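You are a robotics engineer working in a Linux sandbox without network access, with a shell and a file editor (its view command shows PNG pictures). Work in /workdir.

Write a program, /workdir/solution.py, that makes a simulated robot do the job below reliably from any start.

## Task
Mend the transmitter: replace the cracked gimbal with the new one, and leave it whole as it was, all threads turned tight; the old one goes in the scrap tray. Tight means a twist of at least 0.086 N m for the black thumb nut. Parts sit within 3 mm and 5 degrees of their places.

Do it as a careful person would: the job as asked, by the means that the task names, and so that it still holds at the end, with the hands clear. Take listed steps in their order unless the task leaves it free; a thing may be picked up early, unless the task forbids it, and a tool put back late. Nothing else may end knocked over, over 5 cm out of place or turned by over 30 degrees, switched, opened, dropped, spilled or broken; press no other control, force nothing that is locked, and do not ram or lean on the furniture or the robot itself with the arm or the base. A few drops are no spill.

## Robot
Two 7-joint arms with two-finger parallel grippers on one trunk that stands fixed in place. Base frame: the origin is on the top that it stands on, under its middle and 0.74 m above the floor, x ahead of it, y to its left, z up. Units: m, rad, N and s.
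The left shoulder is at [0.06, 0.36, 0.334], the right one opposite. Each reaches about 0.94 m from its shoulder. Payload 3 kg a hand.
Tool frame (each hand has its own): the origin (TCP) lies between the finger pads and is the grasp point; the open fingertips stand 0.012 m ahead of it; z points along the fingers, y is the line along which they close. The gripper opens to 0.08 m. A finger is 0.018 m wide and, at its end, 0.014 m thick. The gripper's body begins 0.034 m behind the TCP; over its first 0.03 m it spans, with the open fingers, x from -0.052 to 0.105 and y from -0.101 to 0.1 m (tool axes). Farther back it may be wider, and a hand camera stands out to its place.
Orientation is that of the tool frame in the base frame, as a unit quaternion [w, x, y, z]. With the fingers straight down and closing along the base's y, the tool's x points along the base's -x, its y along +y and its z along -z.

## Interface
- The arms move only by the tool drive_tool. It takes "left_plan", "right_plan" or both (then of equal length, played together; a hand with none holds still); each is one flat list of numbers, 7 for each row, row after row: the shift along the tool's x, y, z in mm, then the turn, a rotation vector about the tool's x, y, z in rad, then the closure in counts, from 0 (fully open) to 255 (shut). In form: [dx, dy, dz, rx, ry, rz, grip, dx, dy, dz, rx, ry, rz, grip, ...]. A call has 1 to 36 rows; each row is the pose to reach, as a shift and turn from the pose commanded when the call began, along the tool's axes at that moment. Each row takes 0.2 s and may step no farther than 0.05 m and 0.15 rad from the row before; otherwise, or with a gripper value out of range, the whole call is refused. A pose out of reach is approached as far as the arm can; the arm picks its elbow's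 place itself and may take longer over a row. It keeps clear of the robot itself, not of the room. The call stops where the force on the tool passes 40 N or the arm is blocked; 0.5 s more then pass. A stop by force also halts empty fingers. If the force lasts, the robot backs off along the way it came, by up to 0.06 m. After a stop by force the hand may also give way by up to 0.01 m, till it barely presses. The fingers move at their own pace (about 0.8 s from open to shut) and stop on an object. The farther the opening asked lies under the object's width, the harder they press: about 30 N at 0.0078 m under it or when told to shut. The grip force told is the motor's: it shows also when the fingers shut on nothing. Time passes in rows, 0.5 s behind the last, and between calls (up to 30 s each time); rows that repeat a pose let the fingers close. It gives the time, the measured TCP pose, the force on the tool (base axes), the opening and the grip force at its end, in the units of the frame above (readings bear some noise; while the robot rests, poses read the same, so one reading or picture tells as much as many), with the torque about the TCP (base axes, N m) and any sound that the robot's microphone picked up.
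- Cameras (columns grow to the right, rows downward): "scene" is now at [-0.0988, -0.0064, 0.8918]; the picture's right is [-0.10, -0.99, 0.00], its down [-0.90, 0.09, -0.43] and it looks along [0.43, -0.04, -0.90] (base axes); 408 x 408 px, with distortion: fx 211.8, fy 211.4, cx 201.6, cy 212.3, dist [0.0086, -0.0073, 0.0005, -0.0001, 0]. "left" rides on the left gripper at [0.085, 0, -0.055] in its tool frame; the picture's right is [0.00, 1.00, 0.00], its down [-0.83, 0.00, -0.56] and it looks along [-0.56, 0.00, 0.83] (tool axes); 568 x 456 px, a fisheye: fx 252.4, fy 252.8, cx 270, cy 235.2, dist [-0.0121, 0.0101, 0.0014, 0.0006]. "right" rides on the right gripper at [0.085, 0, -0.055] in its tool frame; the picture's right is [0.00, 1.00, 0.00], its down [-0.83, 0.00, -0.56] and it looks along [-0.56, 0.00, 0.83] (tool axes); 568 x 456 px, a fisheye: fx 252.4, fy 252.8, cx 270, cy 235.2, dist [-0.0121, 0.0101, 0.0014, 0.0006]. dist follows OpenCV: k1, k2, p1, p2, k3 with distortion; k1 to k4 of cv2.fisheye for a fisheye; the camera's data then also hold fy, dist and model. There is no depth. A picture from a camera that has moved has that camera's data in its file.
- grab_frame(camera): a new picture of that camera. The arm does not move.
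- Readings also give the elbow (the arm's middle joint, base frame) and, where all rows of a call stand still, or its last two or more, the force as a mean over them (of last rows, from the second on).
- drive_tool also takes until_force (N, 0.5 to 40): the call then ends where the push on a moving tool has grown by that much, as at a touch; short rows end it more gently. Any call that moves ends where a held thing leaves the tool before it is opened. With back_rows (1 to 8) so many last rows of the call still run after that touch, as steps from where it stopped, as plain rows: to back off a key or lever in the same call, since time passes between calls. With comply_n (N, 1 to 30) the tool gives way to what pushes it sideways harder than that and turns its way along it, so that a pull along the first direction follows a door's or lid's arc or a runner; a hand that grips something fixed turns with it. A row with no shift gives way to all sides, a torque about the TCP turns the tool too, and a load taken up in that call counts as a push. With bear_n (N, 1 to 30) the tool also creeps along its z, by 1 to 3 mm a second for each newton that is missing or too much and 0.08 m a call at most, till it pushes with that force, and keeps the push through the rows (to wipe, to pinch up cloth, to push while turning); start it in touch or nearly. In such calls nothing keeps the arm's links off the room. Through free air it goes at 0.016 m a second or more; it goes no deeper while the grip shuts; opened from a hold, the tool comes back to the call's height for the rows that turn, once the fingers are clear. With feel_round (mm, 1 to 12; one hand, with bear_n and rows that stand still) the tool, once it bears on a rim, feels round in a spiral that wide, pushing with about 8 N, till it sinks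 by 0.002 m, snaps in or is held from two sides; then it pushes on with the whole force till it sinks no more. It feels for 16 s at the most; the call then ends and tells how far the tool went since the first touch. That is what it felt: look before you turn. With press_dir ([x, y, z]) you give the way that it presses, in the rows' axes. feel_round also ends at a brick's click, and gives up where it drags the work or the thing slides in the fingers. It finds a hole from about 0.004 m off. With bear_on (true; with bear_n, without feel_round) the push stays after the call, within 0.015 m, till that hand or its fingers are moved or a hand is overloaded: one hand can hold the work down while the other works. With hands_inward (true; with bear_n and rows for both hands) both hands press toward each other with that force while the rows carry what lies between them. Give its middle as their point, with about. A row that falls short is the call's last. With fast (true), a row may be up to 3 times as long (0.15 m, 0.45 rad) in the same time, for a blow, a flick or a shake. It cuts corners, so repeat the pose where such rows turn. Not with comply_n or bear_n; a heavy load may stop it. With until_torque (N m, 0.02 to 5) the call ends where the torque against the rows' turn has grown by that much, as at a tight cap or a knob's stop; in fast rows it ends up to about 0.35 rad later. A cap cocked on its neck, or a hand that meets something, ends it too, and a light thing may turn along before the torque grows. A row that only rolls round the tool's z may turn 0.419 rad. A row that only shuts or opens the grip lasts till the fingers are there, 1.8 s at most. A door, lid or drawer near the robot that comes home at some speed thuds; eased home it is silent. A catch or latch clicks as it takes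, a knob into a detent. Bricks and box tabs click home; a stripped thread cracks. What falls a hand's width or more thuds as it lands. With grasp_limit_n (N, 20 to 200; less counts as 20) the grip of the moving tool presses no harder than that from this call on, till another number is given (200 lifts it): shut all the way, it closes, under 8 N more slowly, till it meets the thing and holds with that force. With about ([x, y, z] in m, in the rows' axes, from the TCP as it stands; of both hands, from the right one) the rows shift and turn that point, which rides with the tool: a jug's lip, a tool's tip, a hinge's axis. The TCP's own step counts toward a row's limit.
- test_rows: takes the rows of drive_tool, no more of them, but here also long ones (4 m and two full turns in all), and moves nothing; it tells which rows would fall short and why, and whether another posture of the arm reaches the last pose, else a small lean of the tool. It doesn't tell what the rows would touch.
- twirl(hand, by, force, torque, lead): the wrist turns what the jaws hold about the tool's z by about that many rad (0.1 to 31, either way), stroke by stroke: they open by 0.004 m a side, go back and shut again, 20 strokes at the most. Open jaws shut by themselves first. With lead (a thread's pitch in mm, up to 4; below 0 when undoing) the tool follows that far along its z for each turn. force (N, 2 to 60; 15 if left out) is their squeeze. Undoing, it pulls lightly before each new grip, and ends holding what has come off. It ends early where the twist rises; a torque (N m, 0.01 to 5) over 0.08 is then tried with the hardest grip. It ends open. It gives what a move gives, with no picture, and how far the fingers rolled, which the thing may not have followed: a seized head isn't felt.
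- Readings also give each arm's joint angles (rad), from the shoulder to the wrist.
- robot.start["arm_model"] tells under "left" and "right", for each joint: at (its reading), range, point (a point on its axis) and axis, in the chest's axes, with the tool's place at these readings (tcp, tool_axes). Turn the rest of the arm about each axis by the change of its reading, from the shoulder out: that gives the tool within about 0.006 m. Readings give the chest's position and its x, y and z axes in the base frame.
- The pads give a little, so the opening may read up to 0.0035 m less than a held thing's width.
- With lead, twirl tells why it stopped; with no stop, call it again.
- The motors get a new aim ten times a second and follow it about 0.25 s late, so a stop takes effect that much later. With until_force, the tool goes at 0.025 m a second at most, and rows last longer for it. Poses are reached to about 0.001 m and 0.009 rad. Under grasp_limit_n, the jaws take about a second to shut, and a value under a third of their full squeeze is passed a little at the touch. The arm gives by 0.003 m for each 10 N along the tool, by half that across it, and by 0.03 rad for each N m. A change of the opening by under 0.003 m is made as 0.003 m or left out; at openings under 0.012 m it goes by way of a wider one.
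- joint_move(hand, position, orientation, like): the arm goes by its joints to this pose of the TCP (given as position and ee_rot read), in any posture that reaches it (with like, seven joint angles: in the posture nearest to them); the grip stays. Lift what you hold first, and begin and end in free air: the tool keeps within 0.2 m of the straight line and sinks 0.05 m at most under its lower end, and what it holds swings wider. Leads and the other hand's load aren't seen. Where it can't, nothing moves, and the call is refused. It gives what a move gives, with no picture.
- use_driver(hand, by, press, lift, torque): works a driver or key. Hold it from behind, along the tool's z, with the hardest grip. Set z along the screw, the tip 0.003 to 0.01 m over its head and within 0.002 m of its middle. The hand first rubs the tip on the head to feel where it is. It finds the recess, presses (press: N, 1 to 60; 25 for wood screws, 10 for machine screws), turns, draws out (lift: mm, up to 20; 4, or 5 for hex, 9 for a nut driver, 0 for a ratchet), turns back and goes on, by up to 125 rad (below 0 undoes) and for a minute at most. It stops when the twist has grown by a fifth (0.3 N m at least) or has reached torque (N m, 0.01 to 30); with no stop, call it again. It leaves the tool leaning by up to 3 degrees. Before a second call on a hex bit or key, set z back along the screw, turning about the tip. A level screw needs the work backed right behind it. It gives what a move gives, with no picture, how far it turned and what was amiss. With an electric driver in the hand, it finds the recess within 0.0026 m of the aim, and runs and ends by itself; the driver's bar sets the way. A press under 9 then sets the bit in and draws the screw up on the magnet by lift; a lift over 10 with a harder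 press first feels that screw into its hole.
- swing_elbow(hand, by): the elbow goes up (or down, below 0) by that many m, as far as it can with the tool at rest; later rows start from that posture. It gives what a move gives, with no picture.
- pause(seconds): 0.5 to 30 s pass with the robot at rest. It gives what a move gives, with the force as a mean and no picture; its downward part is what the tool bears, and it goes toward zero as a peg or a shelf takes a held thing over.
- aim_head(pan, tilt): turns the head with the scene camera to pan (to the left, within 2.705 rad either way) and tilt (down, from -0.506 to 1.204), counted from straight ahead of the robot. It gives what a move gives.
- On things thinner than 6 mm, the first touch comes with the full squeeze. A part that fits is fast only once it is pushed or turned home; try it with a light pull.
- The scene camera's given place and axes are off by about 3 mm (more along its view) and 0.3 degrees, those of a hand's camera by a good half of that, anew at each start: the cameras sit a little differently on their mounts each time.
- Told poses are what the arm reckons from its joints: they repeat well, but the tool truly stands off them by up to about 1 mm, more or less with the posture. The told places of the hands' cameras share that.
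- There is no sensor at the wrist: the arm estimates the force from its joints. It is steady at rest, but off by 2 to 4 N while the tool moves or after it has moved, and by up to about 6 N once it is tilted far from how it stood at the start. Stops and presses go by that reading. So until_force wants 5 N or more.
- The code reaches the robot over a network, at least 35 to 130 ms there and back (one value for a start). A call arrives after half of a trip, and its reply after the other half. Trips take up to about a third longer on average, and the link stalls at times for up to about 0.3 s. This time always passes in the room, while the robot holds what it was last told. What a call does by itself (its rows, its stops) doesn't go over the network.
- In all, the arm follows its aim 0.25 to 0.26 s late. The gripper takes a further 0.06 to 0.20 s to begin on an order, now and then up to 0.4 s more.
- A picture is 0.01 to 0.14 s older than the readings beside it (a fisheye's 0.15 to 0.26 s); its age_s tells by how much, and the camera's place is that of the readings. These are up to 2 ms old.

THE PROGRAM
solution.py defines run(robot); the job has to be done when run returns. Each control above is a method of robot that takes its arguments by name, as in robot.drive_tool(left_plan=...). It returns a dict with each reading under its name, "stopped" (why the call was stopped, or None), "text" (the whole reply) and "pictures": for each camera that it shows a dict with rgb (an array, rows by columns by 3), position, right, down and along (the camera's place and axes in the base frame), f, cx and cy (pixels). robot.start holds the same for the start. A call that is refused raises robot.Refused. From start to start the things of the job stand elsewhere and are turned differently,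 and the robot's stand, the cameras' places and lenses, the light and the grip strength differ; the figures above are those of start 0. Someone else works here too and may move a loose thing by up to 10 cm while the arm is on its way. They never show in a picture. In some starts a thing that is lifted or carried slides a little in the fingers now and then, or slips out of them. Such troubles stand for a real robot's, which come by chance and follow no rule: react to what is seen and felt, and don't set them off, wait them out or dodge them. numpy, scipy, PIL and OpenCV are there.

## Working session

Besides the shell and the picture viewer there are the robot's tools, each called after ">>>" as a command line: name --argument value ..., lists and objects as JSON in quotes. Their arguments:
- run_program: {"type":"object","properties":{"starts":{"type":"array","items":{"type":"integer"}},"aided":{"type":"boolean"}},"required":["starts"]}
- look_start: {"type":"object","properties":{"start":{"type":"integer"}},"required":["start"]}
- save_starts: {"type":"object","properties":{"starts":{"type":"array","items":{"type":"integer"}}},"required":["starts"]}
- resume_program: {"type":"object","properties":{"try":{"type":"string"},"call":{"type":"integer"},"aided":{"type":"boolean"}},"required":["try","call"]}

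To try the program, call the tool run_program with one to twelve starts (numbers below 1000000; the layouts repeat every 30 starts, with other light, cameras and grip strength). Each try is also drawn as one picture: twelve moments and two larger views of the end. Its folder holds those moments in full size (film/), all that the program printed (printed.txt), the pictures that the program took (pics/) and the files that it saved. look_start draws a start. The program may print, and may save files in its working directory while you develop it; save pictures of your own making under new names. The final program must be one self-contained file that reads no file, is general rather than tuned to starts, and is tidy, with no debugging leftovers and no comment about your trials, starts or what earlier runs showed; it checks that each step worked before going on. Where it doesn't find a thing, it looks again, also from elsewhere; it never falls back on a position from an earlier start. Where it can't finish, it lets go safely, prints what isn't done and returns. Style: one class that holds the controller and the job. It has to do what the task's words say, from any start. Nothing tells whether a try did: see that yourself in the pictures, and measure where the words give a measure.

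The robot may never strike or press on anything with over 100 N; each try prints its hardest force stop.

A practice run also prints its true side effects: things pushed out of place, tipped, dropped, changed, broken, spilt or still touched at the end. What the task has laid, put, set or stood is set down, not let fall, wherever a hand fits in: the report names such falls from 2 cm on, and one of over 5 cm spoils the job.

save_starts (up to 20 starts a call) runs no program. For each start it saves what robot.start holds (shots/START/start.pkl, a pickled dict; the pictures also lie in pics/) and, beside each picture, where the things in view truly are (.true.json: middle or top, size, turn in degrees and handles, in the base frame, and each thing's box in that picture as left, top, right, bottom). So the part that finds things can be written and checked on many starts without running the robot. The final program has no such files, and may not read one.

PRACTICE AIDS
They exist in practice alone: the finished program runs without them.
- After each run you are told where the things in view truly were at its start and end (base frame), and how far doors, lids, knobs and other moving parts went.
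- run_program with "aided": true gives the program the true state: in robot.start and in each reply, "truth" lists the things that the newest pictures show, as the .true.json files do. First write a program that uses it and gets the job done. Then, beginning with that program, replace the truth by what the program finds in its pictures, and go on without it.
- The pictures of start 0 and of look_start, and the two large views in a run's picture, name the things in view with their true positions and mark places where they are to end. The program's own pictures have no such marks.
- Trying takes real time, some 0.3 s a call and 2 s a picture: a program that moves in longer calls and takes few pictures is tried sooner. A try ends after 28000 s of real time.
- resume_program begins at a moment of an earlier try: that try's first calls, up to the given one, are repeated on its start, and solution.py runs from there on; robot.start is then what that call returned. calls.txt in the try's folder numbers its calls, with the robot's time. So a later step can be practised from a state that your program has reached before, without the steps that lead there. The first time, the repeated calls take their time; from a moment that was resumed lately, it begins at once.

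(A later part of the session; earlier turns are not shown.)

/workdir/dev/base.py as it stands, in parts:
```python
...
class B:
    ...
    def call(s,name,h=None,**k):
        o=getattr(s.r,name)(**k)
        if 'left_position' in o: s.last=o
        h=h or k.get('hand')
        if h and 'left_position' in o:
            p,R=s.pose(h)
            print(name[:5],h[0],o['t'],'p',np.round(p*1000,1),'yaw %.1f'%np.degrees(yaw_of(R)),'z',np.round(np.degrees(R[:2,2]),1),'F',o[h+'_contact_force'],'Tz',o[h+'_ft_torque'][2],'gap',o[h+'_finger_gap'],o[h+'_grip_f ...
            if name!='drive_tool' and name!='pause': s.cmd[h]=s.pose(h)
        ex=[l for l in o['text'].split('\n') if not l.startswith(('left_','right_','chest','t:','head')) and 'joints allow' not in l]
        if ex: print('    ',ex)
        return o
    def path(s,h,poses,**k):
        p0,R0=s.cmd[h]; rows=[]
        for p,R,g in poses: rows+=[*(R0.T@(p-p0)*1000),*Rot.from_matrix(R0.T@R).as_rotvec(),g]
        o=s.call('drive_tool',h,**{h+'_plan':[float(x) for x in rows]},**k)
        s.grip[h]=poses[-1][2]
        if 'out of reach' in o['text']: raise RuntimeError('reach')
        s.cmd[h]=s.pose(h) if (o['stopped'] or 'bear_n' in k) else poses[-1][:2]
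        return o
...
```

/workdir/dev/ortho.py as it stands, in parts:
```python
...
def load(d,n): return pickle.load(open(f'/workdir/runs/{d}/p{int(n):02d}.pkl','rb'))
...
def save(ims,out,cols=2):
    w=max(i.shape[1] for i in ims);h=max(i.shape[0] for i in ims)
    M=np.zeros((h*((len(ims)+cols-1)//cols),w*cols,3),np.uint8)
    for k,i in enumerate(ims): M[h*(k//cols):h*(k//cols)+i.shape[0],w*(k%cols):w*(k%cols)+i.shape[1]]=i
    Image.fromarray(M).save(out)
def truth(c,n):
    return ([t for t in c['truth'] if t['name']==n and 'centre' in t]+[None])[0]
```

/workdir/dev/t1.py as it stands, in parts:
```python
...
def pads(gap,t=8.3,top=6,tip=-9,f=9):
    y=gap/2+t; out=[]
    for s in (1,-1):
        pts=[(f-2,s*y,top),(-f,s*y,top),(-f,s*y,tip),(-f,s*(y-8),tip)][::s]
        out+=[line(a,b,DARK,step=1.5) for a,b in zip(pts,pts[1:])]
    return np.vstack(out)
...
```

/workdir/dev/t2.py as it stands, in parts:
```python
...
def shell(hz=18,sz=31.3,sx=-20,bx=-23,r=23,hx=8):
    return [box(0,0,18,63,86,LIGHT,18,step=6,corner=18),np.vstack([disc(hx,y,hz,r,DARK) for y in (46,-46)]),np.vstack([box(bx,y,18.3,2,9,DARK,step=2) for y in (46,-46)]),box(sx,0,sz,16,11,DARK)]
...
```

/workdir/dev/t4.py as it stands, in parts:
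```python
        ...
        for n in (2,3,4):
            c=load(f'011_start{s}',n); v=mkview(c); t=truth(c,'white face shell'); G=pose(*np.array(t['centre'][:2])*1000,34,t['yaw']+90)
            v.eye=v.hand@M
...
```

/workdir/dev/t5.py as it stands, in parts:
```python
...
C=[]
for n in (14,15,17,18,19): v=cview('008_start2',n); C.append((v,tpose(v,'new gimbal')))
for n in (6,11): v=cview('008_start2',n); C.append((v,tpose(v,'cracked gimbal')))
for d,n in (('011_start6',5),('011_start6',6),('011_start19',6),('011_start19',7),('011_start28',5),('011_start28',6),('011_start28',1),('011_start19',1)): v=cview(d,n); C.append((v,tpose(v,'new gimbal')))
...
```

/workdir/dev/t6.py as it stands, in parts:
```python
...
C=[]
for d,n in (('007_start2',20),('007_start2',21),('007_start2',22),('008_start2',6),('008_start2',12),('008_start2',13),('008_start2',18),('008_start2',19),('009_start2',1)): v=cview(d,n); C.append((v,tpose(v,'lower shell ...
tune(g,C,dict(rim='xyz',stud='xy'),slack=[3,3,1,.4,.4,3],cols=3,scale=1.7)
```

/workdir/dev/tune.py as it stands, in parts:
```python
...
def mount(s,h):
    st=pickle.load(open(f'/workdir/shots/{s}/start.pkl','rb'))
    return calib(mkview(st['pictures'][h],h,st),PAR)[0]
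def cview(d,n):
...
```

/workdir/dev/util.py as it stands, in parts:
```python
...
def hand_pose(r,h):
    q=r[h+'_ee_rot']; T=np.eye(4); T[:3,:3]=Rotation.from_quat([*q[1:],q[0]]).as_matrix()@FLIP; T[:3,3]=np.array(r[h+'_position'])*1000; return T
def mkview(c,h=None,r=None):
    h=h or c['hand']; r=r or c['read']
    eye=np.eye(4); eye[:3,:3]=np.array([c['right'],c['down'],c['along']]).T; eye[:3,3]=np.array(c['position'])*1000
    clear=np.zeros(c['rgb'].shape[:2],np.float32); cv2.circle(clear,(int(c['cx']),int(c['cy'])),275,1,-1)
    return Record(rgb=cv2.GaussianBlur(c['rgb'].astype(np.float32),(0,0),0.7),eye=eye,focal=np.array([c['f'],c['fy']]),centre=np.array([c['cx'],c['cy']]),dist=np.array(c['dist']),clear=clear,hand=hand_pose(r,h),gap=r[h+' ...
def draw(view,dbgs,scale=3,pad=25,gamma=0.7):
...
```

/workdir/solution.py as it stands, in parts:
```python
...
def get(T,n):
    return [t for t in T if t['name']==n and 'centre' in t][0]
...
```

View /workdir/pics/b.png

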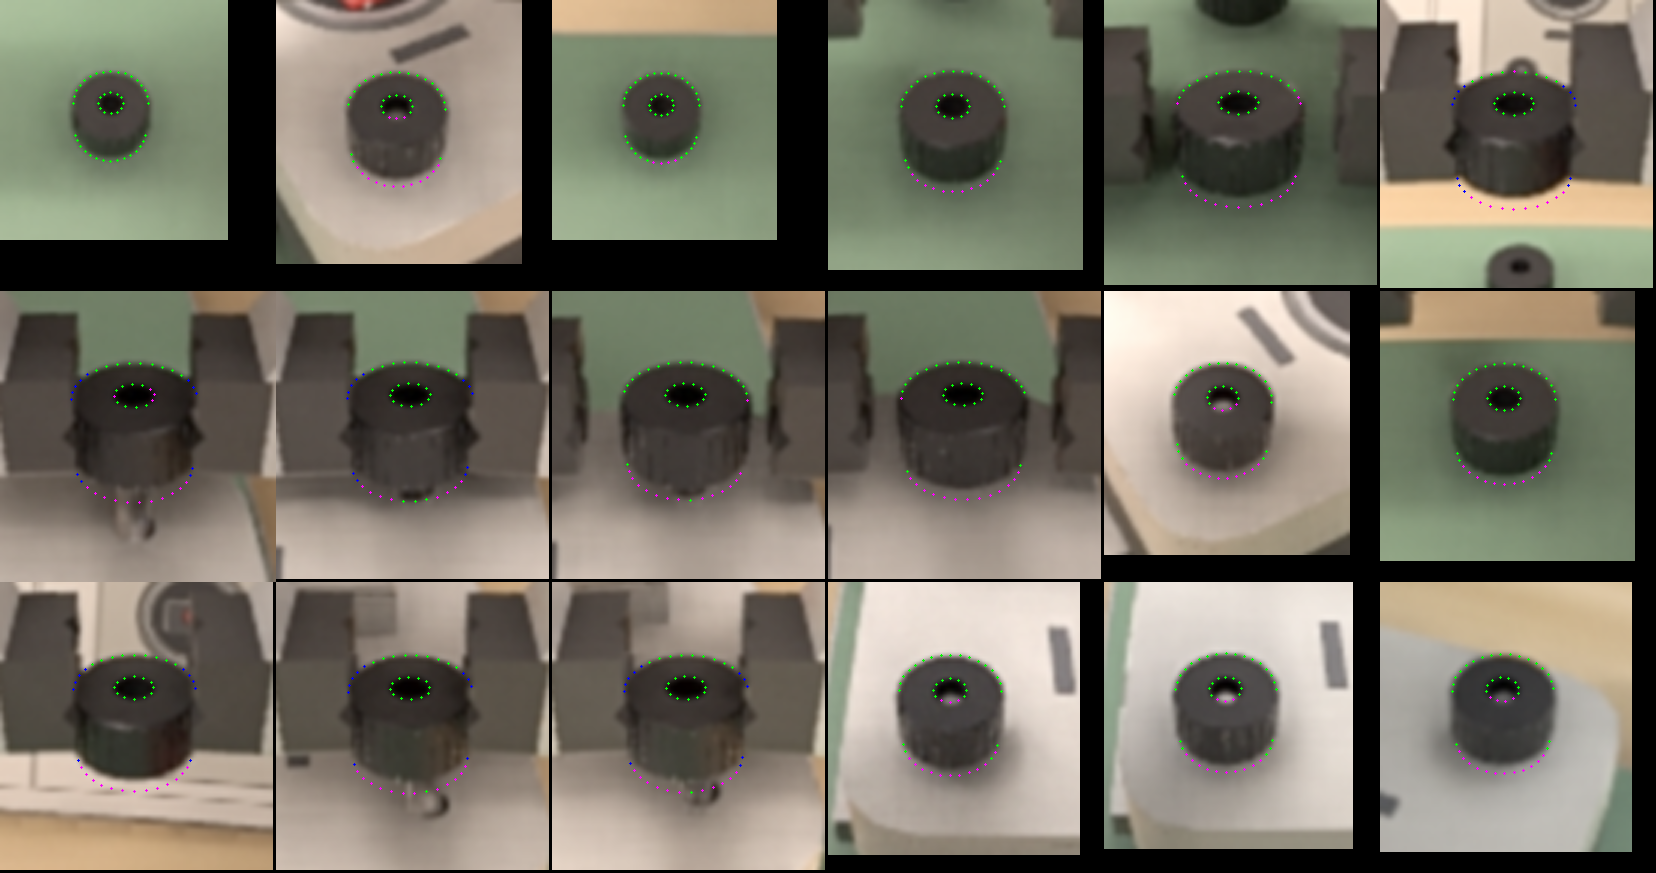

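```bash
cd /workdir && for s in 3 5 9 7; do echo == $s; cut -c1-260 runs/011_start$s/printed.txt | sed 's/F \[[^]]*\] Tz [-0-9.]* gap [0-9. ]*//' | grep -v pic; done
```

```text
== 3
drive l 1.0 p [510.6 422.8 330.1] yaw 0.1 z [0. 0.] q [ 0.02  2.38  0.   -0.14]
drive r 2.0 p [ 680.5 -118.6  330.8] yaw -0.0 z [0.1 0. ] q [ 0.11  1.58 -0.04  0.4 ]
drive l 4.8 p [340.8 659.3 379.4] yaw 29.8 z [ 0.1 -0.1] q [-0.3   2.41 -0.14 -0.18]
drive r 7.7 p [360.1  28.8 329.7] yaw -0.0 z [0. 0.] q [0.37 2.26 0.07 0.86]
drive r 9.7 p [270.2 128.9 109.8] yaw -0.0 z [ 0.  -0.1] q [ 0.42  2.28 -0.28  1.36]
drive r 12.2 p [226.   64.1  99.6] yaw 90.0 z [-0.1 -0.1] q [ 0.73  2.53 -0.43 -0.07]
drive r 14.1 p [225.5 196.1  99.5] yaw -159.6 z [ 0.1 -0.1] q [ 0.91  2.05 -0.83 -1.68]
drive r 16.6 p [181.1 -69.4 109.7] yaw 129.9 z [0.1 0.3] q [ 2.    2.95 -0.71 -0.61]
drive r 18.3 p [181.1 -68.8 109.9] yaw 29.7 z [0.2 0.1] q [ 2.34  2.97 -0.45  0.96]
== 5
drive l 4.6 p [341.  659.2 380.4] yaw 30.1 z [0.1 0.1] q [-0.51  2.4  -0.26 -0.06]
drive r 7.0 p [359.3  30.3 329.3] yaw 0.0 z [-0.1 -0.5] q [0.62 2.25 0.13 0.82]
drive r 8.8 p [269.2 -19.7 109.6] yaw -0.1 z [-0.  -0.1] q [ 0.7   2.73 -0.11  1.1 ]
drive r 10.5 p [226.5 -86.6  99.9] yaw 90.3 z [-0.1 -0.1] q [ 0.64  2.96  0.25 -0.72]
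drive r 12.4 p [225.9  46.5  99.5] yaw -159.4 z [ 0.1 -0.1] q [ 0.69  2.59 -0.36 -2.06]
drive r 14.7 p [ 379.8 -200.7  250.1] yaw 89.8 z [-0.2  0.1] q [ 0.52  2.77  0.34 -1.36]
drive r 16.8 p [ 449.3 -450.9  329.7] yaw -0.2 z [0.  0.1] q [ 0.43  2.53  0.22 -0.41]
drive l 19.8 p [420.2 350.1 329.9] yaw -9.8 z [-0.1 -0.1] q [-0.14  2.64 -0.09 -0.07]
drive l 21.9 p [359.9  99.3 199.9] yaw -49.8 z [-0.1  0. ] q [ 0.13  2.71  0.05 -0.19]
drive l 24.5 p [ 182.6 -209.5  113.3] yaw -69.2 z [-0.1  0.1] q [ 0.35  2.09 -0.26  0.33]
     ['left hand out of reach, approached as far as the arm can: row 9 (row 9: the arm would meet the other arm; short by 0.016 m and 0.017 rad)']
Traceback (most recent call last):
  File "solution.py", line 87, in run
  File "solution.py", line 52, in move
    o=s.path(h,P[i:i+36],**k)
  File "solution.py", line 34, in path
    if 'out of reach' in o['text']: raise RuntimeError('reach')
                                    ^^^^^^^^^^^^^^^^^^^^^^^^^^^
RuntimeError: reach
== 9
drive r 1.0 p [ 491.8 -253.5  330.8] yaw -0.0 z [0.1 0. ] q [0.27 2.4  0.1  0.16]
drive l 4.9 p [340.6 659.8 379.9] yaw 29.8 z [-0.   0.1] q [-0.54  2.4  -0.28 -0.05]
drive r 7.0 p [359.5  29.9 330.2] yaw -0.0 z [ 0.  -0.1] q [0.7  2.26 0.15 0.8 ]
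drive r 9.0 p [269.5  30.5 110.2] yaw -0.0 z [ 0.  -0.1] q [ 0.73  2.58 -0.31  1.3 ]
drive r 10.7 p [225.9 -36.8  99.6] yaw 90.2 z [-0.   0.2] q [ 1.24  2.84 -0.04 -0.45]
drive r 12.7 p [226.3  95.7 100.5] yaw -160.0 z [ 0.  -0.1] q [ 1.08  2.38 -0.89 -1.66]
drive r 15.2 p [ 379.9 -199.9  249.9] yaw 89.8 z [-0.2  0.1] q [ 2.21  2.73 -0.68 -0.58]
drive r 17.3 p [ 449.6 -449.9  330.4] yaw -0.5 z [ 0.2 -0.1] q [ 2.26  2.5  -0.58  0.26]
drive l 20.2 p [420.3 350.1 329.7] yaw -10.0 z [-0.2 -0.2] q [-0.18  2.64 -0.11 -0.06]
drive l 22.2 p [359.5  99.9 200.2] yaw -50.1 z [0.2 0.2] q [ 0.1   2.71  0.03 -0.18]
drive l 24.6 p [ 175.1 -183.9  109.7] yaw -69.7 z [0.  0.3] q [ 0.32  2.19 -0.23  0.3 ]
test yaw 0 every row is in reach
test yaw -30 every row is in reach
test yaw -70 every row is in reach
test yaw -110 every row is in reach
test yaw -150 every row is in reach
test yaw -190 every row is in reach
test yaw -230 every row is in reach
test yaw -270 every row is in reach
drive l 26.9 p [ 175.3 -184.3  110.2] yaw -160.2 z [ 0.1 -0.1] q [ 0.61  2.18 -0.46 -1.12]
== 7
drive l 3.4 p [339.7 659.9 379.2] yaw 29.7 z [ 0.2 -0.2] q [-0.53  2.4  -0.27 -0.07]
drive r 5.9 p [359.8  30.3 330. ] yaw 0.1 z [ 0.  -0.1] q [0.61 2.26 0.13 0.82]
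drive r 7.7 p [270.2 -20.1 109.8] yaw 0.1 z [0.1 0. ] q [ 0.69  2.73 -0.11  1.1 ]
drive r 9.4 p [226.3 -86.3 100.3] yaw 90.1 z [-0.2 -0. ] q [ 0.65  2.96  0.26 -0.72]
drive r 11.2 p [227.1  46.5 100.2] yaw -159.7 z [-0.1 -0.1] q [ 0.7   2.59 -0.36 -2.06]
drive r 13.4 p [ 380.3 -200.4  250.5] yaw 89.7 z [-0.2  0. ] q [ 0.52  2.76  0.34 -1.36]
drive r 15.4 p [ 449.8 -450.   330.3] yaw -0.5 z [-0.1 -0.1] q [ 0.43  2.53  0.22 -0.4 ]
drive l 17.7 p [419.5 349.2 329.9] yaw -10.2 z [ 0.1 -0.1] q [-0.16  2.64 -0.1  -0.06]
drive l 19.7 p [359.7  99.1 199.3] yaw -50.2 z [-0.   0.5] q [ 0.12  2.71  0.03 -0.18]
drive l 22.1 p [ 178.6 -198.3  109.2] yaw -70.1 z [0.  0.4] q [ 0.33  2.13 -0.25  0.31]
test yaw 0 left hand would fall short: row 1, 2 (row 1: the arm would meet the robot's body; short by 0.0 m and 0.908 rad; another posture of the arm reaches the last pose)
test yaw -30 left hand would fall short: row 1, 2 (row 1: the arm would meet the robot's body; short by 0.0 m and 0.384 rad; no clear posture reaches the last pose from here; it does with the tool turned by [-0.227, 0.122, 0.0] rad about the base axes)
test yaw -70 every row is in reach
test yaw -110 every row is in reach
test yaw -150 every row is in reach
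test yaw -190 every row is in reach
test yaw -230 left hand would fall short: row 1, 2 (row 1: the arm would meet the robot's body; short by 0.0 m and 0.506 rad; no clear posture reaches the last pose from here; it does with the tool turned by [-0.192, -0.175, 0.0] rad about the base axes)
test yaw -270 left hand would fall short: row 1, 2 (row 1: the arm would meet the robot's body; short by 0.0 m and 1.204 rad; another posture of the arm reaches the last pose)
drive l 24.3 p [ 179.1 -198.5  109.6] yaw -160.5 z [ 0.2 -0.1] q [ 0.62  2.12 -0.49 -1.11]
```

```bash
cd /workdir && cat > core.py <<'E'
"""Replace the cracked gimbal of a transmitter and put the old one in the scrap tray.

Lengths are in mm and angles in degrees. A pose is a 4x4 matrix in the base frame.
A part's origin is the middle of its foot, with x toward the antenna when it is fitted.
A hand's origin is its TCP; unturned, its fingers point down, close along y, and its
camera is on the -x side. Parts are found by fitting their edges to the hand cameras.
"""
from itertools import product
from types import SimpleNamespace as Record

import cv2
import numpy as np
from numpy.linalg import inv, norm
from scipy.spatial.transform import Rotation

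# ------------------------------------------------------------------------ geometry

UP = np.array([0.0, 0.0, 1.0])


def pose(x=0.0, y=0.0, z=0.0, yaw=0.0, lean=(0.0, 0.0)):
    """A pose turned by yaw about z and then leaning about x and y."""
    matrix = np.eye(4)
    matrix[:3, :3] = cv2.Rodrigues(np.radians([*lean, 0.0]))[0] @ cv2.Rodrigues(np.radians(yaw) * UP)[0]
    matrix[:3, 3] = x, y, z
    return matrix


def apply(place, points):
    return np.asarray(points) @ place[:3, :3].T + place[:3, 3]


def wrap(angle, period=360):
    return (angle + period / 2) % period - period / 2


def yaw_of(place):
    return np.degrees(np.arctan2(place[1, 0] - place[0, 1], place[0, 0] + place[1, 1]))


def lean_of(place):
    return np.degrees(Rotation.from_matrix((place @ pose(yaw=-yaw_of(place)))[:3, :3]).as_rotvec()[:2])


def upright(place, z=None):
    """The pose without its lean, at another height if one is given."""
    return pose(*place[:2, 3], place[2, 3] if z is None else z, yaw_of(place))


def apart(a, b):
    return norm(a[:2, 3] - b[:2, 3])


# --------------------------------------------------------------------- edge models
# A model has one row for each edge point: its place, the edge's direction (with the
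# inside on its left), the colour that is stronger inside, and the height of the wall
# under it. Where that wall faces the camera, the edge is seen at the wall's foot.

LIGHT = np.full(3, 1 / 3)
DARK = -LIGHT
RED = np.array([1.0, -0.9, -0.1])
GREEN = np.array([-1.2, 1.6, -0.4])
BLUE = np.array([-1.0, 0.0, 1.0])
YELLOW = np.array([0.5, 0.5, -0.8])
PURPLE = np.array([0.3, -1.0, 0.7])
ANY = np.zeros(3)
HIDDEN = -1


def edges(points, along, colour, wall):
    along = along / norm(along, axis=-1, keepdims=True)
    return np.hstack([np.ones((len(points), 1)) * column for column in (points, along, colour, wall)])


def line(a, b, colour, wall=0, step=3.0):
    along = np.subtract(b, a)
    shares = np.linspace(0, 1, 2 + max(1, int(norm(along) / step)))[1:-1, None]
    return edges(a + shares * along, along, colour, wall)


def polygon(corners, z, colour, wall=0, step=3.0):
    sides = zip(corners, np.roll(corners, -1, axis=0))
    return np.vstack([line([*a, z], [*b, z], colour, wall, step) for a, b in sides])


def box(x, y, z, half, colour, wall=0, step=3.0, rounding=0):
    rim = polygon([x, y] + np.array([[1, -1], [1, 1], [-1, 1], [-1, -1]]) * half, z, colour, wall, step)
    return rim[(abs(rim[:, :2] - [x, y]) < np.subtract(half, rounding)).any(axis=1)]


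def disc(x, y, z, radius, colour, wall=0, count=32):
    angles = np.linspace(0, 2 * np.pi, count, endpoint=False)
    out = np.column_stack([np.cos(angles), np.sin(angles), np.zeros(count)])
    return edges([x, y, z] + radius * out, np.cross(UP, out), colour, wall)


def pad(side):
    """The dark pad of a fully open finger."""
    corners = [(x, side * y, z) for x, y, z in ((7, 49.15, 5.1), (-9, 49.15, 5.1), (-9, 49.15, -8.8), (-9, 41, -8.8))]
    corners = corners[::side]
    return np.vstack([line(a, b, DARK, step=1.5) for a, b in zip(corners, corners[1:])])


# marks: patches of colour that give a part away, as (place, colour, radius round it).
# period: the turn after which it looks the same. slack: how far a fit may shift (x, y, z)
# and turn it. match: the share of its edges that has to be seen. half: half its footprint.
# grasp, width, opening: where it is held, how wide it is there, and the jaws' gap beside it.
SHELL = Record(
    model=np.vstack([box(0, 0, 18, (63, 86), LIGHT, 18, step=6, rounding=18), box(-20, 0, 31.3, (16, 11), DARK),
                     *(disc(8, y, 18, 23, DARK) for y in (46, -46)),
                     *(box(-23, y, 18.3, (2, 9), DARK, step=2) for y in (46, -46))]),
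    marks=[((-20, 0, 31), DARK, 23)], period=360, slack=(5, 5, 4, 5, 5, 5), match=0.55, half=(63, 86),
    grasp=(-8, 0, 32.5), yaws=(0, 180), width=29.5, opening=39)
CLAMP = Record(
    model=np.vstack([box(0, 0, 2, (28, 75), ANY, step=6, rounding=7), box(0, 0, 13.8, (14.9, 5.9), BLUE, 11, step=2),
                     *(disc(0, y, 2, 23, ANY) for y in (46, -46))]),
    marks=[((0, 0, 10), BLUE, 23)], period=180, slack=(5, 5, 4, 5, 5, 5), match=0.5, half=(28, 75),
    grasp=(0, 0, 17.5), yaws=(0, 180), width=11.3, opening=17.5)
GIMBAL = Record(
    model=np.vstack([disc(0, 0, 36.6, 17.75, DARK), disc(0, 0, 34.5, 22, LIGHT, 4.5), disc(0, 0, 62.5, 4, RED, 12, 16),
                     polygon([(25, -25), (25, 25), (-15, 25), (-25, 15), (-25, -25)], 30, DARK, 30, step=5),
                     polygon([(-14.6, 24.6), (-24.6, 14.6), (-18.6, 14.6), (-14.6, 18.6)], 30, YELLOW, step=1.5)]),
    marks=[((0, 0, 57), RED, 14), ((-18.5, 18.5, 30), YELLOW, 9)], period=360, slack=(5, 5, 4, 5, 5, 5), match=0.55,
    half=(25, 25), grasp=(0, 0, 32.5), yaws=(0, 90, -90, 180), width=49.3, opening=59)
NUT = Record(
    model=np.vstack([disc(0, 0, 12, 8.4, DARK, 10), disc(0, 0, 12, 2.7, DARK, count=12)]),
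    marks=[((0, 0, 7), DARK, 16)], period=0, slack=(5, 5, 0.1, 0.1, 0.1, 0.1), match=0.65, half=(9, 9),
    grasp=(0, 0, 14.7), yaws=range(0, 360, 45), width=15.9, opening=26)
TRAY = Record(
    model=box(0, 0, 28, (50, 50), RED, 28, step=4, rounding=10),
    marks=[((0, 0, 14), RED, 85)], period=90, slack=(8, 8, 0.3, 0.2, 0.2, 8), match=0.55)
CASE = Record(
    model=np.vstack([box(0, 0, 24, (62.9, 85.9), DARK, HIDDEN, step=4, rounding=18),
                     *(box(x, 0, 12, (2.3, 4.8), LIGHT, step=2) for x in (-12.3, 1.8, 35.7, 47.8)),
                     *(polygon([(-17.5, y + 8.5), (-17.5, y), (-9, y + 8.5)], 14, YELLOW, step=2) for y in (63, -29)),
                     *(disc(-44, y, 46.2, 2.6, LIGHT, 7, 12) for y in (66, -66))]),
    marks=[((-39, 0, 18), PURPLE, 44)], period=360, slack=(4, 4, 0.5, 0.2, 0.2, 3), match=0.33)
PADS = np.vstack([pad(1), pad(-1)])
LABEL = [(-9, y, 36.6) for y in (-8, 0, 8)]

# -------------------------------------------------------------------------- vision


def project(view, points):
    """Pixels of base-frame points in a fisheye picture."""
    seen = (points - view.eye[:3, 3]) @ view.eye[:3, :3]
    radius = np.hypot(seen[..., 0], seen[..., 1]) + 1e-9
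    angle = np.arctan2(radius, seen[..., 2])
    bent = angle * np.polyval([*view.dist[::-1], 1], angle ** 2)
    return view.centre + view.focal * seen[..., :2] * (bent / radius)[..., None]


def sample(image, pixels):
    flat = pixels.reshape(len(pixels), -1, 2).astype(np.float32)
    return cv2.remap(image, flat, None, cv2.INTER_LINEAR).reshape(pixels.shape[:-1] + image.shape[2:])


def cover(view, points):
    """Note that the body spanned by these points hides what lies behind it."""
    cv2.fillConvexPoly(view.clear, cv2.convexHull(project(view, points).astype(np.int32)), 0)


def plan_view(view, middle, z, half, cell):
    """A level grid of points, their colours and whether they are in sight."""
    axes = [centre + np.arange(-reach, reach + 1, cell) for centre, reach in zip(middle, half)]
    points = np.stack(np.broadcast_arrays(axes[0][:, None], axes[1], z), axis=-1)
    pixels = project(view, points)
    return points, sample(view.rgb, pixels), sample(view.clear, pixels) > 0.9


def outline(view, model, places):
    """For each pose: the model's edge points, their pixels, the way outward there, and which are in sight."""
    turns, shifts = places[:, :3, :3], places[:, None, :3, 3]
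    eyes = (view.eye[:3, 3] - shifts) @ turns
    facing = (np.cross(model[:, 3:6], UP) * (eyes - model[:, :3])).sum(axis=-1) > 0
    points = (model[:, :3] - (facing * model[:, 9])[..., None] * UP) @ turns.swapaxes(1, 2) + shifts
    pixels = project(view, points)
    along = project(view, points + 0.2 * model[:, 3:6] @ turns.swapaxes(1, 2)) - pixels
    outward = along[..., ::-1] * [-1, 1] / (norm(along, axis=-1, keepdims=True) + 1e-9)
    return points, pixels, outward, (sample(view.clear, pixels) > 0.9) & ~(facing & (model[:, 9] == HIDDEN))


def contrast(view, model, pixels, across):
    """How strongly each edge's colour falls off from the inner side to the outer."""
    fall = sample(view.rgb, pixels - across) - sample(view.rgb, pixels + across)
    return np.where(model[:, 6:9].any(axis=1), (fall * model[:, 6:9]).sum(axis=-1), 0.6 * norm(fall, axis=-1))


def fit(view, model, guess, slack, spans=(6, 4, 2.5, 2)):
    """Draw a pose onto the picture's edges. Returns it with the share of edges that it meets."""
    place, total, index = guess.copy(), np.zeros(6), np.arange(len(model))
    stiffness = 1 / np.concatenate([slack[:3], np.radians(slack[3:])]) ** 2
    for span in spans:
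        points, pixels, outward, seen = (item[0] for item in outline(view, model, place[None]))
        steps = np.arange(-span - 0.5, span + 0.6, 0.5)
        tracks = pixels + steps[:, None, None] * outward
        fall = contrast(view, model, tracks, outward) * (sample(view.clear, tracks) > 0.5)
        peaks = fall[1:-1] * (fall[1:-1] >= fall[:-2]) * (fall[1:-1] >= fall[2:])
        best = np.argmax(peaks * np.exp(-0.5 * (steps[1:-1, None] / span) ** 2), axis=0)
        before, peak, after = (fall[best + k, index] for k in range(3))
        offsets = steps[best + 1] + 0.25 * np.clip((after - before) / (2 * peak - before - after + 1e-6), -1, 1)
        trust = seen * np.clip((peaks[best, index] - 4) / 10, 0, 1)
        shifts = np.stack([((project(view, points + 0.1 * axis) - pixels) * outward).sum(axis=1) / 0.1
                           for axis in np.eye(3)], axis=1)
        jacobian = np.hstack([shifts, np.cross(points - place[:3, 3], shifts)])
        change = np.zeros(6)
        for scale in (span, span / 2, span / 4, span / 4):
            weighted = jacobian.T * trust / (1 + ((offsets - jacobian @ change) / scale) ** 2) ** 2
            change = np.linalg.solve(weighted @ jacobian + np.diag(stiffness), weighted @ offsets - stiffness * total)
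        total += change
        place[:3, :3] = cv2.Rodrigues(change[3:])[0] @ place[:3, :3]
        place[:3, 3] += change[:3]
    met = trust * (abs(offsets - jacobian @ change) < 1)
    return place, met.sum() / max(seen.sum(), 0.6 * len(model))


def best_fit(view, model, guesses, slack, count=3):
    """Fit the most promising of many guesses and return the best result."""
    guesses, sparse = np.array(guesses), model[::1 + len(model) // 80]
    _, pixels, outward, seen = outline(view, sparse, guesses)
    scores = (np.clip(contrast(view, sparse, pixels, 2 * outward), -10, 40) * seen).sum(axis=1)
    fits = [fit(view, model, guess, slack) for guess in guesses[np.argsort(-scores)[:count]]]
    return max(fits, key=lambda result: result[1])


def patches(view, colour, radius, middle, z, count):
    """Level places where a patch of a colour stands out from all that is round it."""
    cell = max(2.5, radius / 7)
    points, rgb, clear = plan_view(view, middle, z, (230, 420), cell)
    shade = cv2.GaussianBlur((rgb @ colour).astype(np.float32), (0, 0), radius / cell / 7)
    size = round(radius / cell)
    ring = cv2.circle(np.zeros((2 * size + 1,) * 2, np.uint8), (size, size), size, 1)
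    score = cv2.GaussianBlur(np.maximum(shade - cv2.dilate(shade, ring), 0) * clear, (0, 0), size / 3)
    tops = (score == cv2.dilate(score, np.ones((size, size)))) & (score > 1)
    return points[tops][np.argsort(-score[tops])[:count]]


def detect(view, kind, middle, levels):
    """All poses at which the picture shows a kind of part, the best first."""
    leans = [(0, 0)] + [size * np.array([np.cos(way), np.sin(way)]) for size in (10, 20) if kind.slack[3] > 1
                        for way in np.linspace(0, 2 * np.pi, size // 2 + 1, endpoint=False)]
    yaws = np.arange(-kind.period / 2, kind.period / 2 + 1, 8)
    turns = np.array([pose(lean=lean) for lean in leans])[:, None] @ np.array([pose(yaw=yaw) for yaw in yaws])
    turns, eye, found = turns.reshape(-1, 4, 4), view.eye[:3, 3], []
    for mark, colour, radius in kind.marks:
        for patch in patches(view, colour, radius, middle, levels[0] + mark[2], 4 if kind.period else 10):
            guesses = np.tile(turns, (len(levels), 1, 1, 1))
            for guess, level in zip(guesses, levels):
                along = (level + mark[2] - eye[2]) / (patch[2] - eye[2])
                guess[:, :3, 3] = eye + along * (patch - eye) - turns[:, :3, :3] @ mark
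            place, _ = best_fit(view, kind.model, guesses.reshape(-1, 4, 4), kind.slack)
            found.append(fit(view, kind.model, place, kind.slack))
    return [place for place, match in sorted(found, key=lambda result: -result[1]) if match > kind.match]


def is_cracked(view, place):
    """Whether the gimbal at this pose wears the red label."""
    points = np.array([apply(place @ pose(x), LABEL) for x in np.linspace(-3, 3, 5)])
    rgb = sample(view.rgb, project(view, points)).mean(axis=0)
    return bool((rgb @ RED > 0.25 * rgb[:, 0]).all())


# ------------------------------------------------------------------- robot and job

TOOL = np.diag([-1.0, 1.0, -1.0, 1.0])
MOUNT = pose(-85, 0, 55.4, yaw=90, lean=(0, 145.8))
SHOULDERS = {"left": pose(60, 360), "right": pose(60, -360)}
SIGNS = {"left": 1, "right": -1}
REACH = (300, 770)
OPEN = 80
CARRY_HEIGHT, SURVEY_HEIGHT, FREE_HEIGHT = 125, 280, 340
PITCH = 0.8
THREAD_TURN = 2160
TIGHT = 0.16


class TransmitterRepair:
    """Works one arm at a time and checks every step with that arm's camera."""

    def __init__(self, robot):
        self.robot = robot
        self.reading = robot.start
        self.side = "right"
        self.opening = OPEN
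        self.mounts = {}
        self.gains = {side: np.ones(3, np.float32) for side in SIGNS}
        self.overview = None
        self.held = None
        self.grip = None
        self.parts = []
        self.case = self.add_part("lower shell", CASE)
        self.shell = self.add_part("face shell", SHELL, pose(z=24), (25, 197))
        self.clamp = self.add_part("gimbal clamp", CLAMP, pose(8, 0, 36), (132, 100))
        self.nuts = [self.add_part("right thumb nut", NUT, pose(-44, -66, 42), (135, -125)),
                     self.add_part("left thumb nut", NUT, pose(-44, 66, 42), (135, -80))]
        self.old = self.add_part("cracked gimbal", GIMBAL, pose(8, 46, 6), (130, 0))
        self.good = self.add_part("good gimbal", GIMBAL, pose(8, -46, 6))
        self.new = self.add_part("new gimbal", GIMBAL, None, (130, 0))
        self.tray = self.add_part("scrap tray", TRAY)

    def add_part(self, name, kind, seat=None, spot=None):
        """Seat and spot are where, from the lower shell, it is fitted and best set aside."""
        self.parts.append(Record(name=name, kind=kind, seat=seat, spot=spot, fitted=seat is not None, pose=None))
        return self.parts[-1]

    # Moving

    def call(self, control, **arguments):
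        self.reading = getattr(self.robot, control)(**arguments)
        return self.reading["stopped"] or ""

    def hand(self):
        place = pose(*np.multiply(self.reading[self.side + "_position"], 1000))
        place[:3, :3] = Rotation.from_quat(np.roll(self.reading[self.side + "_ee_rot"], -1)).as_matrix()
        return place @ TOOL

    def gap(self):
        return 1000 * self.reading[self.side + "_finger_gap"]

    def easy_yaw(self, place):
        """The hand's yaw at this place with the wrist in the middle of its range."""
        x, y = place[:2, 3] - SHOULDERS[self.side][:2, 3]
        return np.degrees(np.arctan2(y, x)) - 55 * SIGNS[self.side]

    def wrist_turn(self, place):
        return wrap(yaw_of(place) - self.easy_yaw(place))

    def route(self, targets, step, turn=7.5):
        """Poses on straight lines from the hand through the targets, turning the way the wrist can."""
        stops = [np.array([*place[:3, 3], self.easy_yaw(place) + self.wrist_turn(place), *lean_of(place)])
                 for place in (self.hand(), *targets)]
        poses = []
        for a, b in zip(stops, stops[1:]):
            count = 1 + int(max(norm((b - a)[:3]) / step, (abs(b - a)[3] + norm((b - a)[4:])) / turn))
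            poses += [pose(*values[:4], values[4:]) for values in np.linspace(a, b, count + 1)[1:]]
        return poses

    def plan(self, poses, openings=None):
        back, rows = inv(self.hand() @ TOOL), []
        for place, opening in zip(poses, openings or [self.opening] * len(poses)):
            step = back @ place @ TOOL
            rows += [*step[:3, 3], *Rotation.from_matrix(step[:3, :3]).as_rotvec(), 255 * (1 - opening / OPEN)]
        return {self.side + "_plan": [float(value) for value in rows]}

    def can_reach(self, *targets):
        if any(abs(self.wrist_turn(place)) > 150 for place in targets):
            return False
        return "fall short" not in self.robot.test_rows(**self.plan(self.route(targets, 200, 60)))["text"]

    def move(self, *targets, step=45, settle=0, **options):
        """Go through the targets. Returns whether the hand got there without being stopped."""
        poses = self.route(targets, step) + [targets[-1]] * settle
        for first in range(0, len(poses), 36):
            if self.call("drive_tool", **self.plan(poses[first:first + 36]), **options):
                return False
            if norm(self.hand()[:3, 3] - poses[first:first + 36][-1][:3, 3]) > 4:
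                return False
        return True

    def ease(self, target, force=10):
        """Go slowly and stop at a touch."""
        return self.move(target, step=4.5, until_force=force)

    def travel(self, target):
        """Go to a high pose by way of the height at which things are carried."""
        hand = self.hand()
        if hand[2, 3] < CARRY_HEIGHT - 5 and not self.move(pose(z=CARRY_HEIGHT - hand[2, 3]) @ hand, step=25):
            return False
        return self.move(target, step=30 if self.held else 45, settle=1)

    def set_jaws(self, opening):
        self.opening = opening
        self.call("drive_tool", **self.plan([self.hand()]), grasp_limit_n=200)

    def swing(self, target, shoulder):
        """Go by the joints to a high pose, with the elbow up and the shoulder turned inward this far."""
        x, y = target[:2, 3] - SHOULDERS[self.side][:2, 3]
        heading, yaw = -SIGNS[self.side] * np.array([np.arctan2(y, x), np.radians(yaw_of(target))])
        like = [np.radians(shoulder), -0.3, heading - np.radians(shoulder), 2.4, 0, 1.0, heading - yaw]
        quaternion = np.roll(Rotation.from_matrix((target @ TOOL)[:3, :3]).as_quat(), 1)
        try:
            self.call("joint_move", hand=self.side, position=(target[:3, 3] / 1000).tolist(),
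                      orientation=quaternion.tolist(), like=[float(angle) for angle in like])
        except self.robot.Refused:
            self.move(target)

    def rest(self):
        """Raise the working arm and turn it aside, out of the other arm's way."""
        hand, aside = self.hand(), pose(430, 540 * SIGNS[self.side], FREE_HEIGHT + 30)
        if hand[2, 3] < FREE_HEIGHT - 10:
            self.move(upright(hand, FREE_HEIGHT))
        self.opening = OPEN
        self.move(pose(400, 300 * SIGNS[self.side], FREE_HEIGHT), aside)
        self.swing(aside, 35)

    def use_arm(self, side):
        if side != self.side:
            self.rest()
            self.side = side
            self.swing(pose(400, 250 * SIGNS[side], FREE_HEIGHT + 30), 25)
            self.survey(self.case)

    @staticmethod
    def strain(side, *places):
        """How far the worst of these places lies outside the arm's easy reach."""
        radii = [apart(place, SHOULDERS[side]) for place in places]
        return max(0, REACH[0] - min(radii), max(radii) - REACH[1])

    # Seeing

    def view_of(self, picture):
        hand, half_gap = self.hand(), self.gap() / 2
        view = Record(rgb=cv2.GaussianBlur(picture["rgb"] * self.gains[self.side], (0, 0), 0.7),
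                      eye=hand @ self.mounts.get(self.side, MOUNT), dist=np.array(picture["dist"]),
                      focal=np.array([picture["f"], picture["fy"]]), centre=np.array([picture["cx"], picture["cy"]]),
                      clear=np.zeros(picture["rgb"].shape[:2], np.float32))
        cv2.circle(view.clear, tuple(int(value) for value in view.centre), 275, 1, -1)
        if self.side not in self.mounts and half_gap > OPEN / 2 - 0.3:
            seen, match = fit(view, PADS, hand, (5, 5, 5, 0.1, 0.1, 0.1), spans=(14, 10, 6, 3, 2))
            if match > 0.75:
                self.mounts[self.side] = inv(seen) @ view.eye
                view.eye = hand @ self.mounts[self.side]
        finger = list(product((-10, 10), ((-0.5, -9.5), (15, -9.5), (-0.5, 6), (27, 24), (27, 40), (5, 40))))
        for side in (1, -1):
            cover(view, apply(hand, [(x, side * (half_gap + y), z) for x, (y, z) in finger]))
        for y in range(-200, 200, 20):
            cover(view, apply(hand, list(product([-9], (y, y + 20), (32, 150)))))
        return view

    def look(self):
        """A picture with the arm at rest. The first one places the camera on the hand by the finger pads."""
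        self.call("pause", seconds=0.5)
        return self.view_of(self.robot.grab_frame(camera=self.side)["pictures"][self.side])

    def seat_of(self, part):
        return self.case.pose @ part.seat

    def board_middle(self):
        return np.array([290.0, 60.0]) if self.case.pose is None else apply(self.case.pose, (45, 0, 0))[:2]

    def could_be(self, view, part, place):
        """Whether something that looks like this part is not one of its twins."""
        twins = [other for other in self.parts if other.kind is part.kind and other is not part]
        if any(other.pose is not None and norm((other.pose - place)[:3, 3]) < 14 for other in twins):
            return False
        return part.kind is not GIMBAL or is_cracked(view, place) == (part is self.old)

    def track(self, view, part):
        """Refine a part's pose if it is still about where it was."""
        if part.pose is None:
            return False
        kind = part.kind
        nearby = [pose(x, y) @ part.pose for x, y in product(np.linspace(-4.5, 4.5, 7), repeat=2)]
        place, match = max(fit(view, kind.model, part.pose, kind.slack),
                           best_fit(view, kind.model, nearby, kind.slack, 1), key=lambda result: result[1])
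        if match > kind.match:
            self.note(part, place)
        return match > kind.match

    def locate(self, view, part):
        """Find a part where it was or anywhere else in the picture."""
        if part is self.case and self.shell.fitted:
            part = self.shell
        if self.track(view, part):
            return True
        board = 10 if self.case.pose is None else self.case.pose[2, 3]
        levels = board + np.array([0] if part.kind in (CASE, TRAY) else [0, -10, 24, 42])
        for place in detect(view, part.kind, self.board_middle(), levels):
            if self.could_be(view, part, place):
                self.note(part, place)
                return True
        return False

    def note(self, part, place):
        """Record a pose. The lower shell's pose, which a fitted face shell also tells, places all fitted parts."""
        part.pose = place
        if part is self.case or (part is self.shell and part.fitted):
            self.case.pose = upright(place if part is self.case else place @ inv(part.seat))
            for other in self.parts:
                if other.fitted and other is not part:
                    other.pose = self.seat_of(other)

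    def survey(self, *wanted):
        """Look over the board, from one standpoint after another until the wanted parts are found."""
        height = CARRY_HEIGHT + 30 if self.held else SURVEY_HEIGHT
        missing = list(wanted)
        for offset in ((0, 0), (20, -130), (20, 130), (80, 0), (-40, -60), (60, -250), (100, 250)):
            standpoint = pose(*self.board_middle() + offset, height)
            if not self.held:
                self.opening = OPEN
            self.travel(standpoint)
            if abs(self.reading[self.side + "_joint angles"][2]) > 1.1 and not self.held:
                self.swing(standpoint, 50)
            view = self.look()
            if offset == (0, 0) and not self.held:
                self.overview = view
            missing = [part for part in missing if not self.locate(view, part)]
            if not missing:
                return
        raise RuntimeError(f"the {missing[0].name} is not to be seen")

    def check_hold(self):
        """Measure how the held part sits in the fingers. Returns the picture, or None if the part is gone."""
        part = self.held
        view = self.look()
        if abs(self.gap() - part.kind.width) > 3:
            return None
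        hand, hold = self.hand(), inv(self.grip)
        if part.kind is NUT:
            slides, slack = product([0], range(-8, 5), [0]), (0.15, 0.15, 4, 0.5, 0.5, 0.1)
        else:
            slides, slack = product(range(-6, 7, 2), range(-8, 5, 2), range(-15, 16, 3)), (2, 2, 2, 1, 1, 1)
        guesses = [hand @ pose(x, 0, z, lean=(0, pitch)) @ hold for x, z, pitch in slides]
        place, match = max(fit(view, part.kind.model, hand @ hold, slack),
                           best_fit(view, part.kind.model, guesses, slack, 2), key=lambda result: result[1])
        part.pose = place if match > 0.4 else hand @ hold
        self.grip = inv(part.pose) @ hand
        points = part.kind.model[:, :3]
        cover(view, apply(part.pose, np.vstack([points, points * [1, 1, 0]])))
        return view

    # Choosing grips and places

    def clearance(self, hand, part):
        """The room between a hand that holds this part and the other things, the leaflet behind the board included."""
        things = [apply(other.pose, other.kind.model[:, :3]) for other in self.parts if other is not part]
        fence = [(175 + 0.4 * z, y, z) for y, z in product(range(-300, 301, 15), range(0, 130, 15))]
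        antenna = [(86, y, 22) for y in range(-35, 36, 5)]
        points = apply(inv(hand), np.vstack([*things, apply(self.case.pose, fence + antenna)]))
        points[:, 1] = abs(points[:, 1])
        jaw = part.kind.opening / 2
        boxes = np.array([[(-9, 0, -12), (9, jaw + 14, 10)], [(-11, 0, 10), (11, jaw + 27, 34)],
                          [(-40, 0, 34), (52, 101, 120)], [(-105, 0, 34), (0, 45, 120)]])
        return norm(points - np.clip(points, boxes[:, :1], boxes[:, 1:]), axis=-1).min()

    def choose_grip(self, part, goal):
        """A hand pose on the part that the arm reaches, both there and, if one is given, at the goal."""
        kind, options = part.kind, []
        pitches = (0,) if goal is not None or kind is not GIMBAL else (0, 12, -12, 24, -24)
        for yaw, pitch in product(kind.yaws, pitches):
            grip = pose(*kind.grasp, yaw) @ pose(lean=(0, pitch))
            hands = [part.pose @ grip] + ([] if goal is None or kind is NUT else [goal @ grip])
            room = min(self.clearance(hand, part) for hand in hands)
            cost = 60 * max(0, 4 - room) + 5 * abs(pitch) + sum(abs(yaw_of(hand)) for hand in hands + hands[1:]) / 8
            options.append((cost, grip, hands))
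        for _, grip, hands in sorted(options, key=lambda option: option[0]):
            highs = [pose(z=CARRY_HEIGHT - hand[2, 3]) @ hand for hand in hands]
            if self.can_reach(*(place for hand, high in zip(hands, highs) for place in (high, hand, high))):
                return grip
        return None

    def free_spot(self, part, grip, sides):
        """A pose on the bare board, near the part's own spot, at which these arms can set it down and take it."""
        cell, board = 4, self.case.pose[2, 3]
        points, rgb, clear = plan_view(self.overview, self.board_middle(), board, (160, 340), cell)
        bare = clear & (rgb[..., 1] > 1.08 * np.maximum(rgb[..., 0], rgb[..., 2]))
        wish = apply(self.case.pose, (*part.spot, 0))
        refused = []
        for margin, room in ((8, 10), (4, 6), (0, 3)):
            footprint = np.ones([2 * int(np.ceil((half + margin) / cell)) + 1 for half in part.kind.half])
            spots = points[cv2.erode(bare.astype(np.uint8), footprint, borderValue=0) > 0]
            for spot in spots[np.argsort(norm(spots - wish, axis=1))]:
                place = pose(*spot, -yaw_of(grip))
                hand = place @ grip
                if (any(self.strain(side, hand) for side in sides) or any(apart(hand, other) < 25 for other in refused)
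                        or any(apart(hand, shoulder) < 225 for shoulder in SHOULDERS.values())
                        or self.clearance(hand, part) < room):
                    continue
                if self.can_reach(upright(hand, CARRY_HEIGHT), hand):
                    return place
                refused.append(hand)
        raise RuntimeError(f"there is no room on the board for the {part.name}")

    # Handling

    def take(self, part, grip):
        """Grip a part and lift it, looking at it on the way down. Returns whether it is in the hand."""
        self.opening = part.kind.opening
        for height in (CARRY_HEIGHT - (part.pose @ grip)[2, 3], 28):
            above = pose(z=max(height, 28)) @ part.pose @ grip
            arrived = self.ease(above) if height == 28 else self.travel(above)
            if not arrived or not self.track(self.look(), part):
                return self.let_go()
        target = part.pose @ grip
        if norm(lean_of(target)) < 2.5:
            target = upright(target)
        if not (self.ease(target @ pose(z=15)) and self.ease(target)):
            return self.let_go()
        self.move(target)
        self.set_jaws(0)
        if abs(self.gap() - part.kind.width) > 3:
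            return self.let_go(part)
        return self.lift(part)

    def lift(self, part):
        hand = self.hand()
        if part.kind is NUT:
            part.pose = hand @ inv(pose(*NUT.grasp))
        self.held, self.grip, part.fitted = part, inv(part.pose) @ hand, False
        if self.ease(pose(z=20) @ hand, 20) and self.travel(pose(z=max(20, CARRY_HEIGHT - hand[2, 3])) @ hand):
            return True
        return self.give_up_hold()

    def let_go(self, part=None):
        """Open the jaws round a part, if one is given, and draw the hand up. Returns False: nothing is held."""
        if part:
            self.set_jaws(max(part.kind.opening, min(OPEN, self.gap() + 5)))
        self.held = None
        hand = self.hand()
        if hand[2, 3] < CARRY_HEIGHT - 5:
            out = hand @ pose(z=15)
            self.move(out, pose(z=max(0, CARRY_HEIGHT - out[2, 3])) @ out, step=14)
        return False

    def give_up_hold(self):
        """After a move was cut short: set the part down where it is, if it is still in the fingers."""
        part = self.held
        if self.check_hold():
            self.ease(pose(z=-part.pose[2, 3]) @ self.hand(), 6)
            part.pose = self.hand() @ inv(self.grip)
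        return self.let_go(part)

    def hover(self, goal, guide):
        """Carry the held part to just above its goal, watching it and the thing that guides it there."""
        if not self.travel(pose(z=CARRY_HEIGHT - (goal() @ self.grip)[2, 3]) @ goal() @ self.grip):
            return False
        view = self.check_hold()
        if view is None:
            return False
        if guide is self.tray and not self.track(view, guide):
            self.survey(guide)
            self.travel(upright(goal() @ self.grip, CARRY_HEIGHT))
        elif guide:
            self.track(view, guide)
        return self.ease(pose(z=16) @ goal() @ self.grip)

    def lower(self, goal):
        """Line the held part up with its goal and lower it till it touches."""
        if self.check_hold() is None:
            return False
        target = goal() @ self.grip
        self.move(pose(z=self.hand()[2, 3] - target[2, 3]) @ target)
        self.move(pose(z=-4) @ target, step=2, until_force=6)
        return True

    def set_down(self, goal, guide=None):
        part = self.held
        if not (self.hover(goal, guide) and self.lower(goal)):
            return self.give_up_hold()
        part.pose = upright(self.hand() @ inv(self.grip), goal()[2, 3])
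        self.let_go(part)
        return True

    def insert(self, goal, guide):
        """Bring the held part home into a close seat, feeling for it if need be. The jaws stay shut."""
        part = self.held
        if not self.hover(goal, guide):
            return False
        for _ in range(3):
            if not self.lower(goal):
                return False
            for feel in ({}, {"feel_round": 4}):
                self.call("drive_tool", **self.plan([self.hand()] * 4), bear_n=6 if part.kind is NUT else 12, **feel)
                if self.check_hold() is None:
                    return False
                if part.pose[2, 3] - goal()[2, 3] < 1.8 and apart(part.pose, goal()) < 4:
                    return True
            self.ease(pose(z=16) @ goal() @ self.grip, 20)
        return False

    def set_held_aside(self):
        """Put the held part on the board so that it can be gripped anew."""
        part = self.held
        if self.check_hold() is None:
            return self.let_go(part)
        self.travel(pose(z=CARRY_HEIGHT - self.hand()[2, 3]) @ self.hand())
        spot = self.free_spot(part, self.grip, [self.side])
        return self.set_down(lambda: spot)

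    def fetch(self, part, goal):
        """Get a part into a hand that can bring it to the goal, by way of a spot on the board if need be."""
        sides = sorted(SIGNS, key=lambda side: (self.strain(side, part.pose), self.strain(side, goal),
                                                side != self.side))
        for side in sides:
            self.use_arm(side)
            grip = None if self.strain(side, goal) > 25 else self.choose_grip(part, goal)
            if grip is not None:
                return self.take(part, grip)
            grip = self.choose_grip(part, None)
            if grip is not None:
                spot = self.free_spot(part, pose(*NUT.grasp) if part.kind is NUT else grip, SIGNS)
                if self.take(part, grip):
                    self.set_down(lambda: spot)
                return False
        raise RuntimeError(f"the {part.name} is out of reach")

    def lies_at(self, part, goal, within):
        """Look whether a part stands level at the goal."""
        return (self.track(self.look(), part) and apart(part.pose, goal) < within
                and abs(part.pose[2, 3] - goal[2, 3]) < 2.5 and norm(lean_of(part.pose)) < 3.5)

    # Threads

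    def stroke_at(self, place):
        """The lowest and highest yaw of the longest stroke that the hand can make on a nut."""
        easy = self.easy_yaw(place)
        for span in (270, 225, 180, 135, 90):
            for low in range(135 - span, -136, -45):
                hands = [pose(*place[:2, 3], place[2, 3] + NUT.grasp[2], easy + yaw) for yaw in (low, low + span)]
                if self.can_reach(upright(hands[0], CARRY_HEIGHT), *hands):
                    return easy + low, easy + low + span
        raise RuntimeError("the hand has no room to turn a thumb nut")

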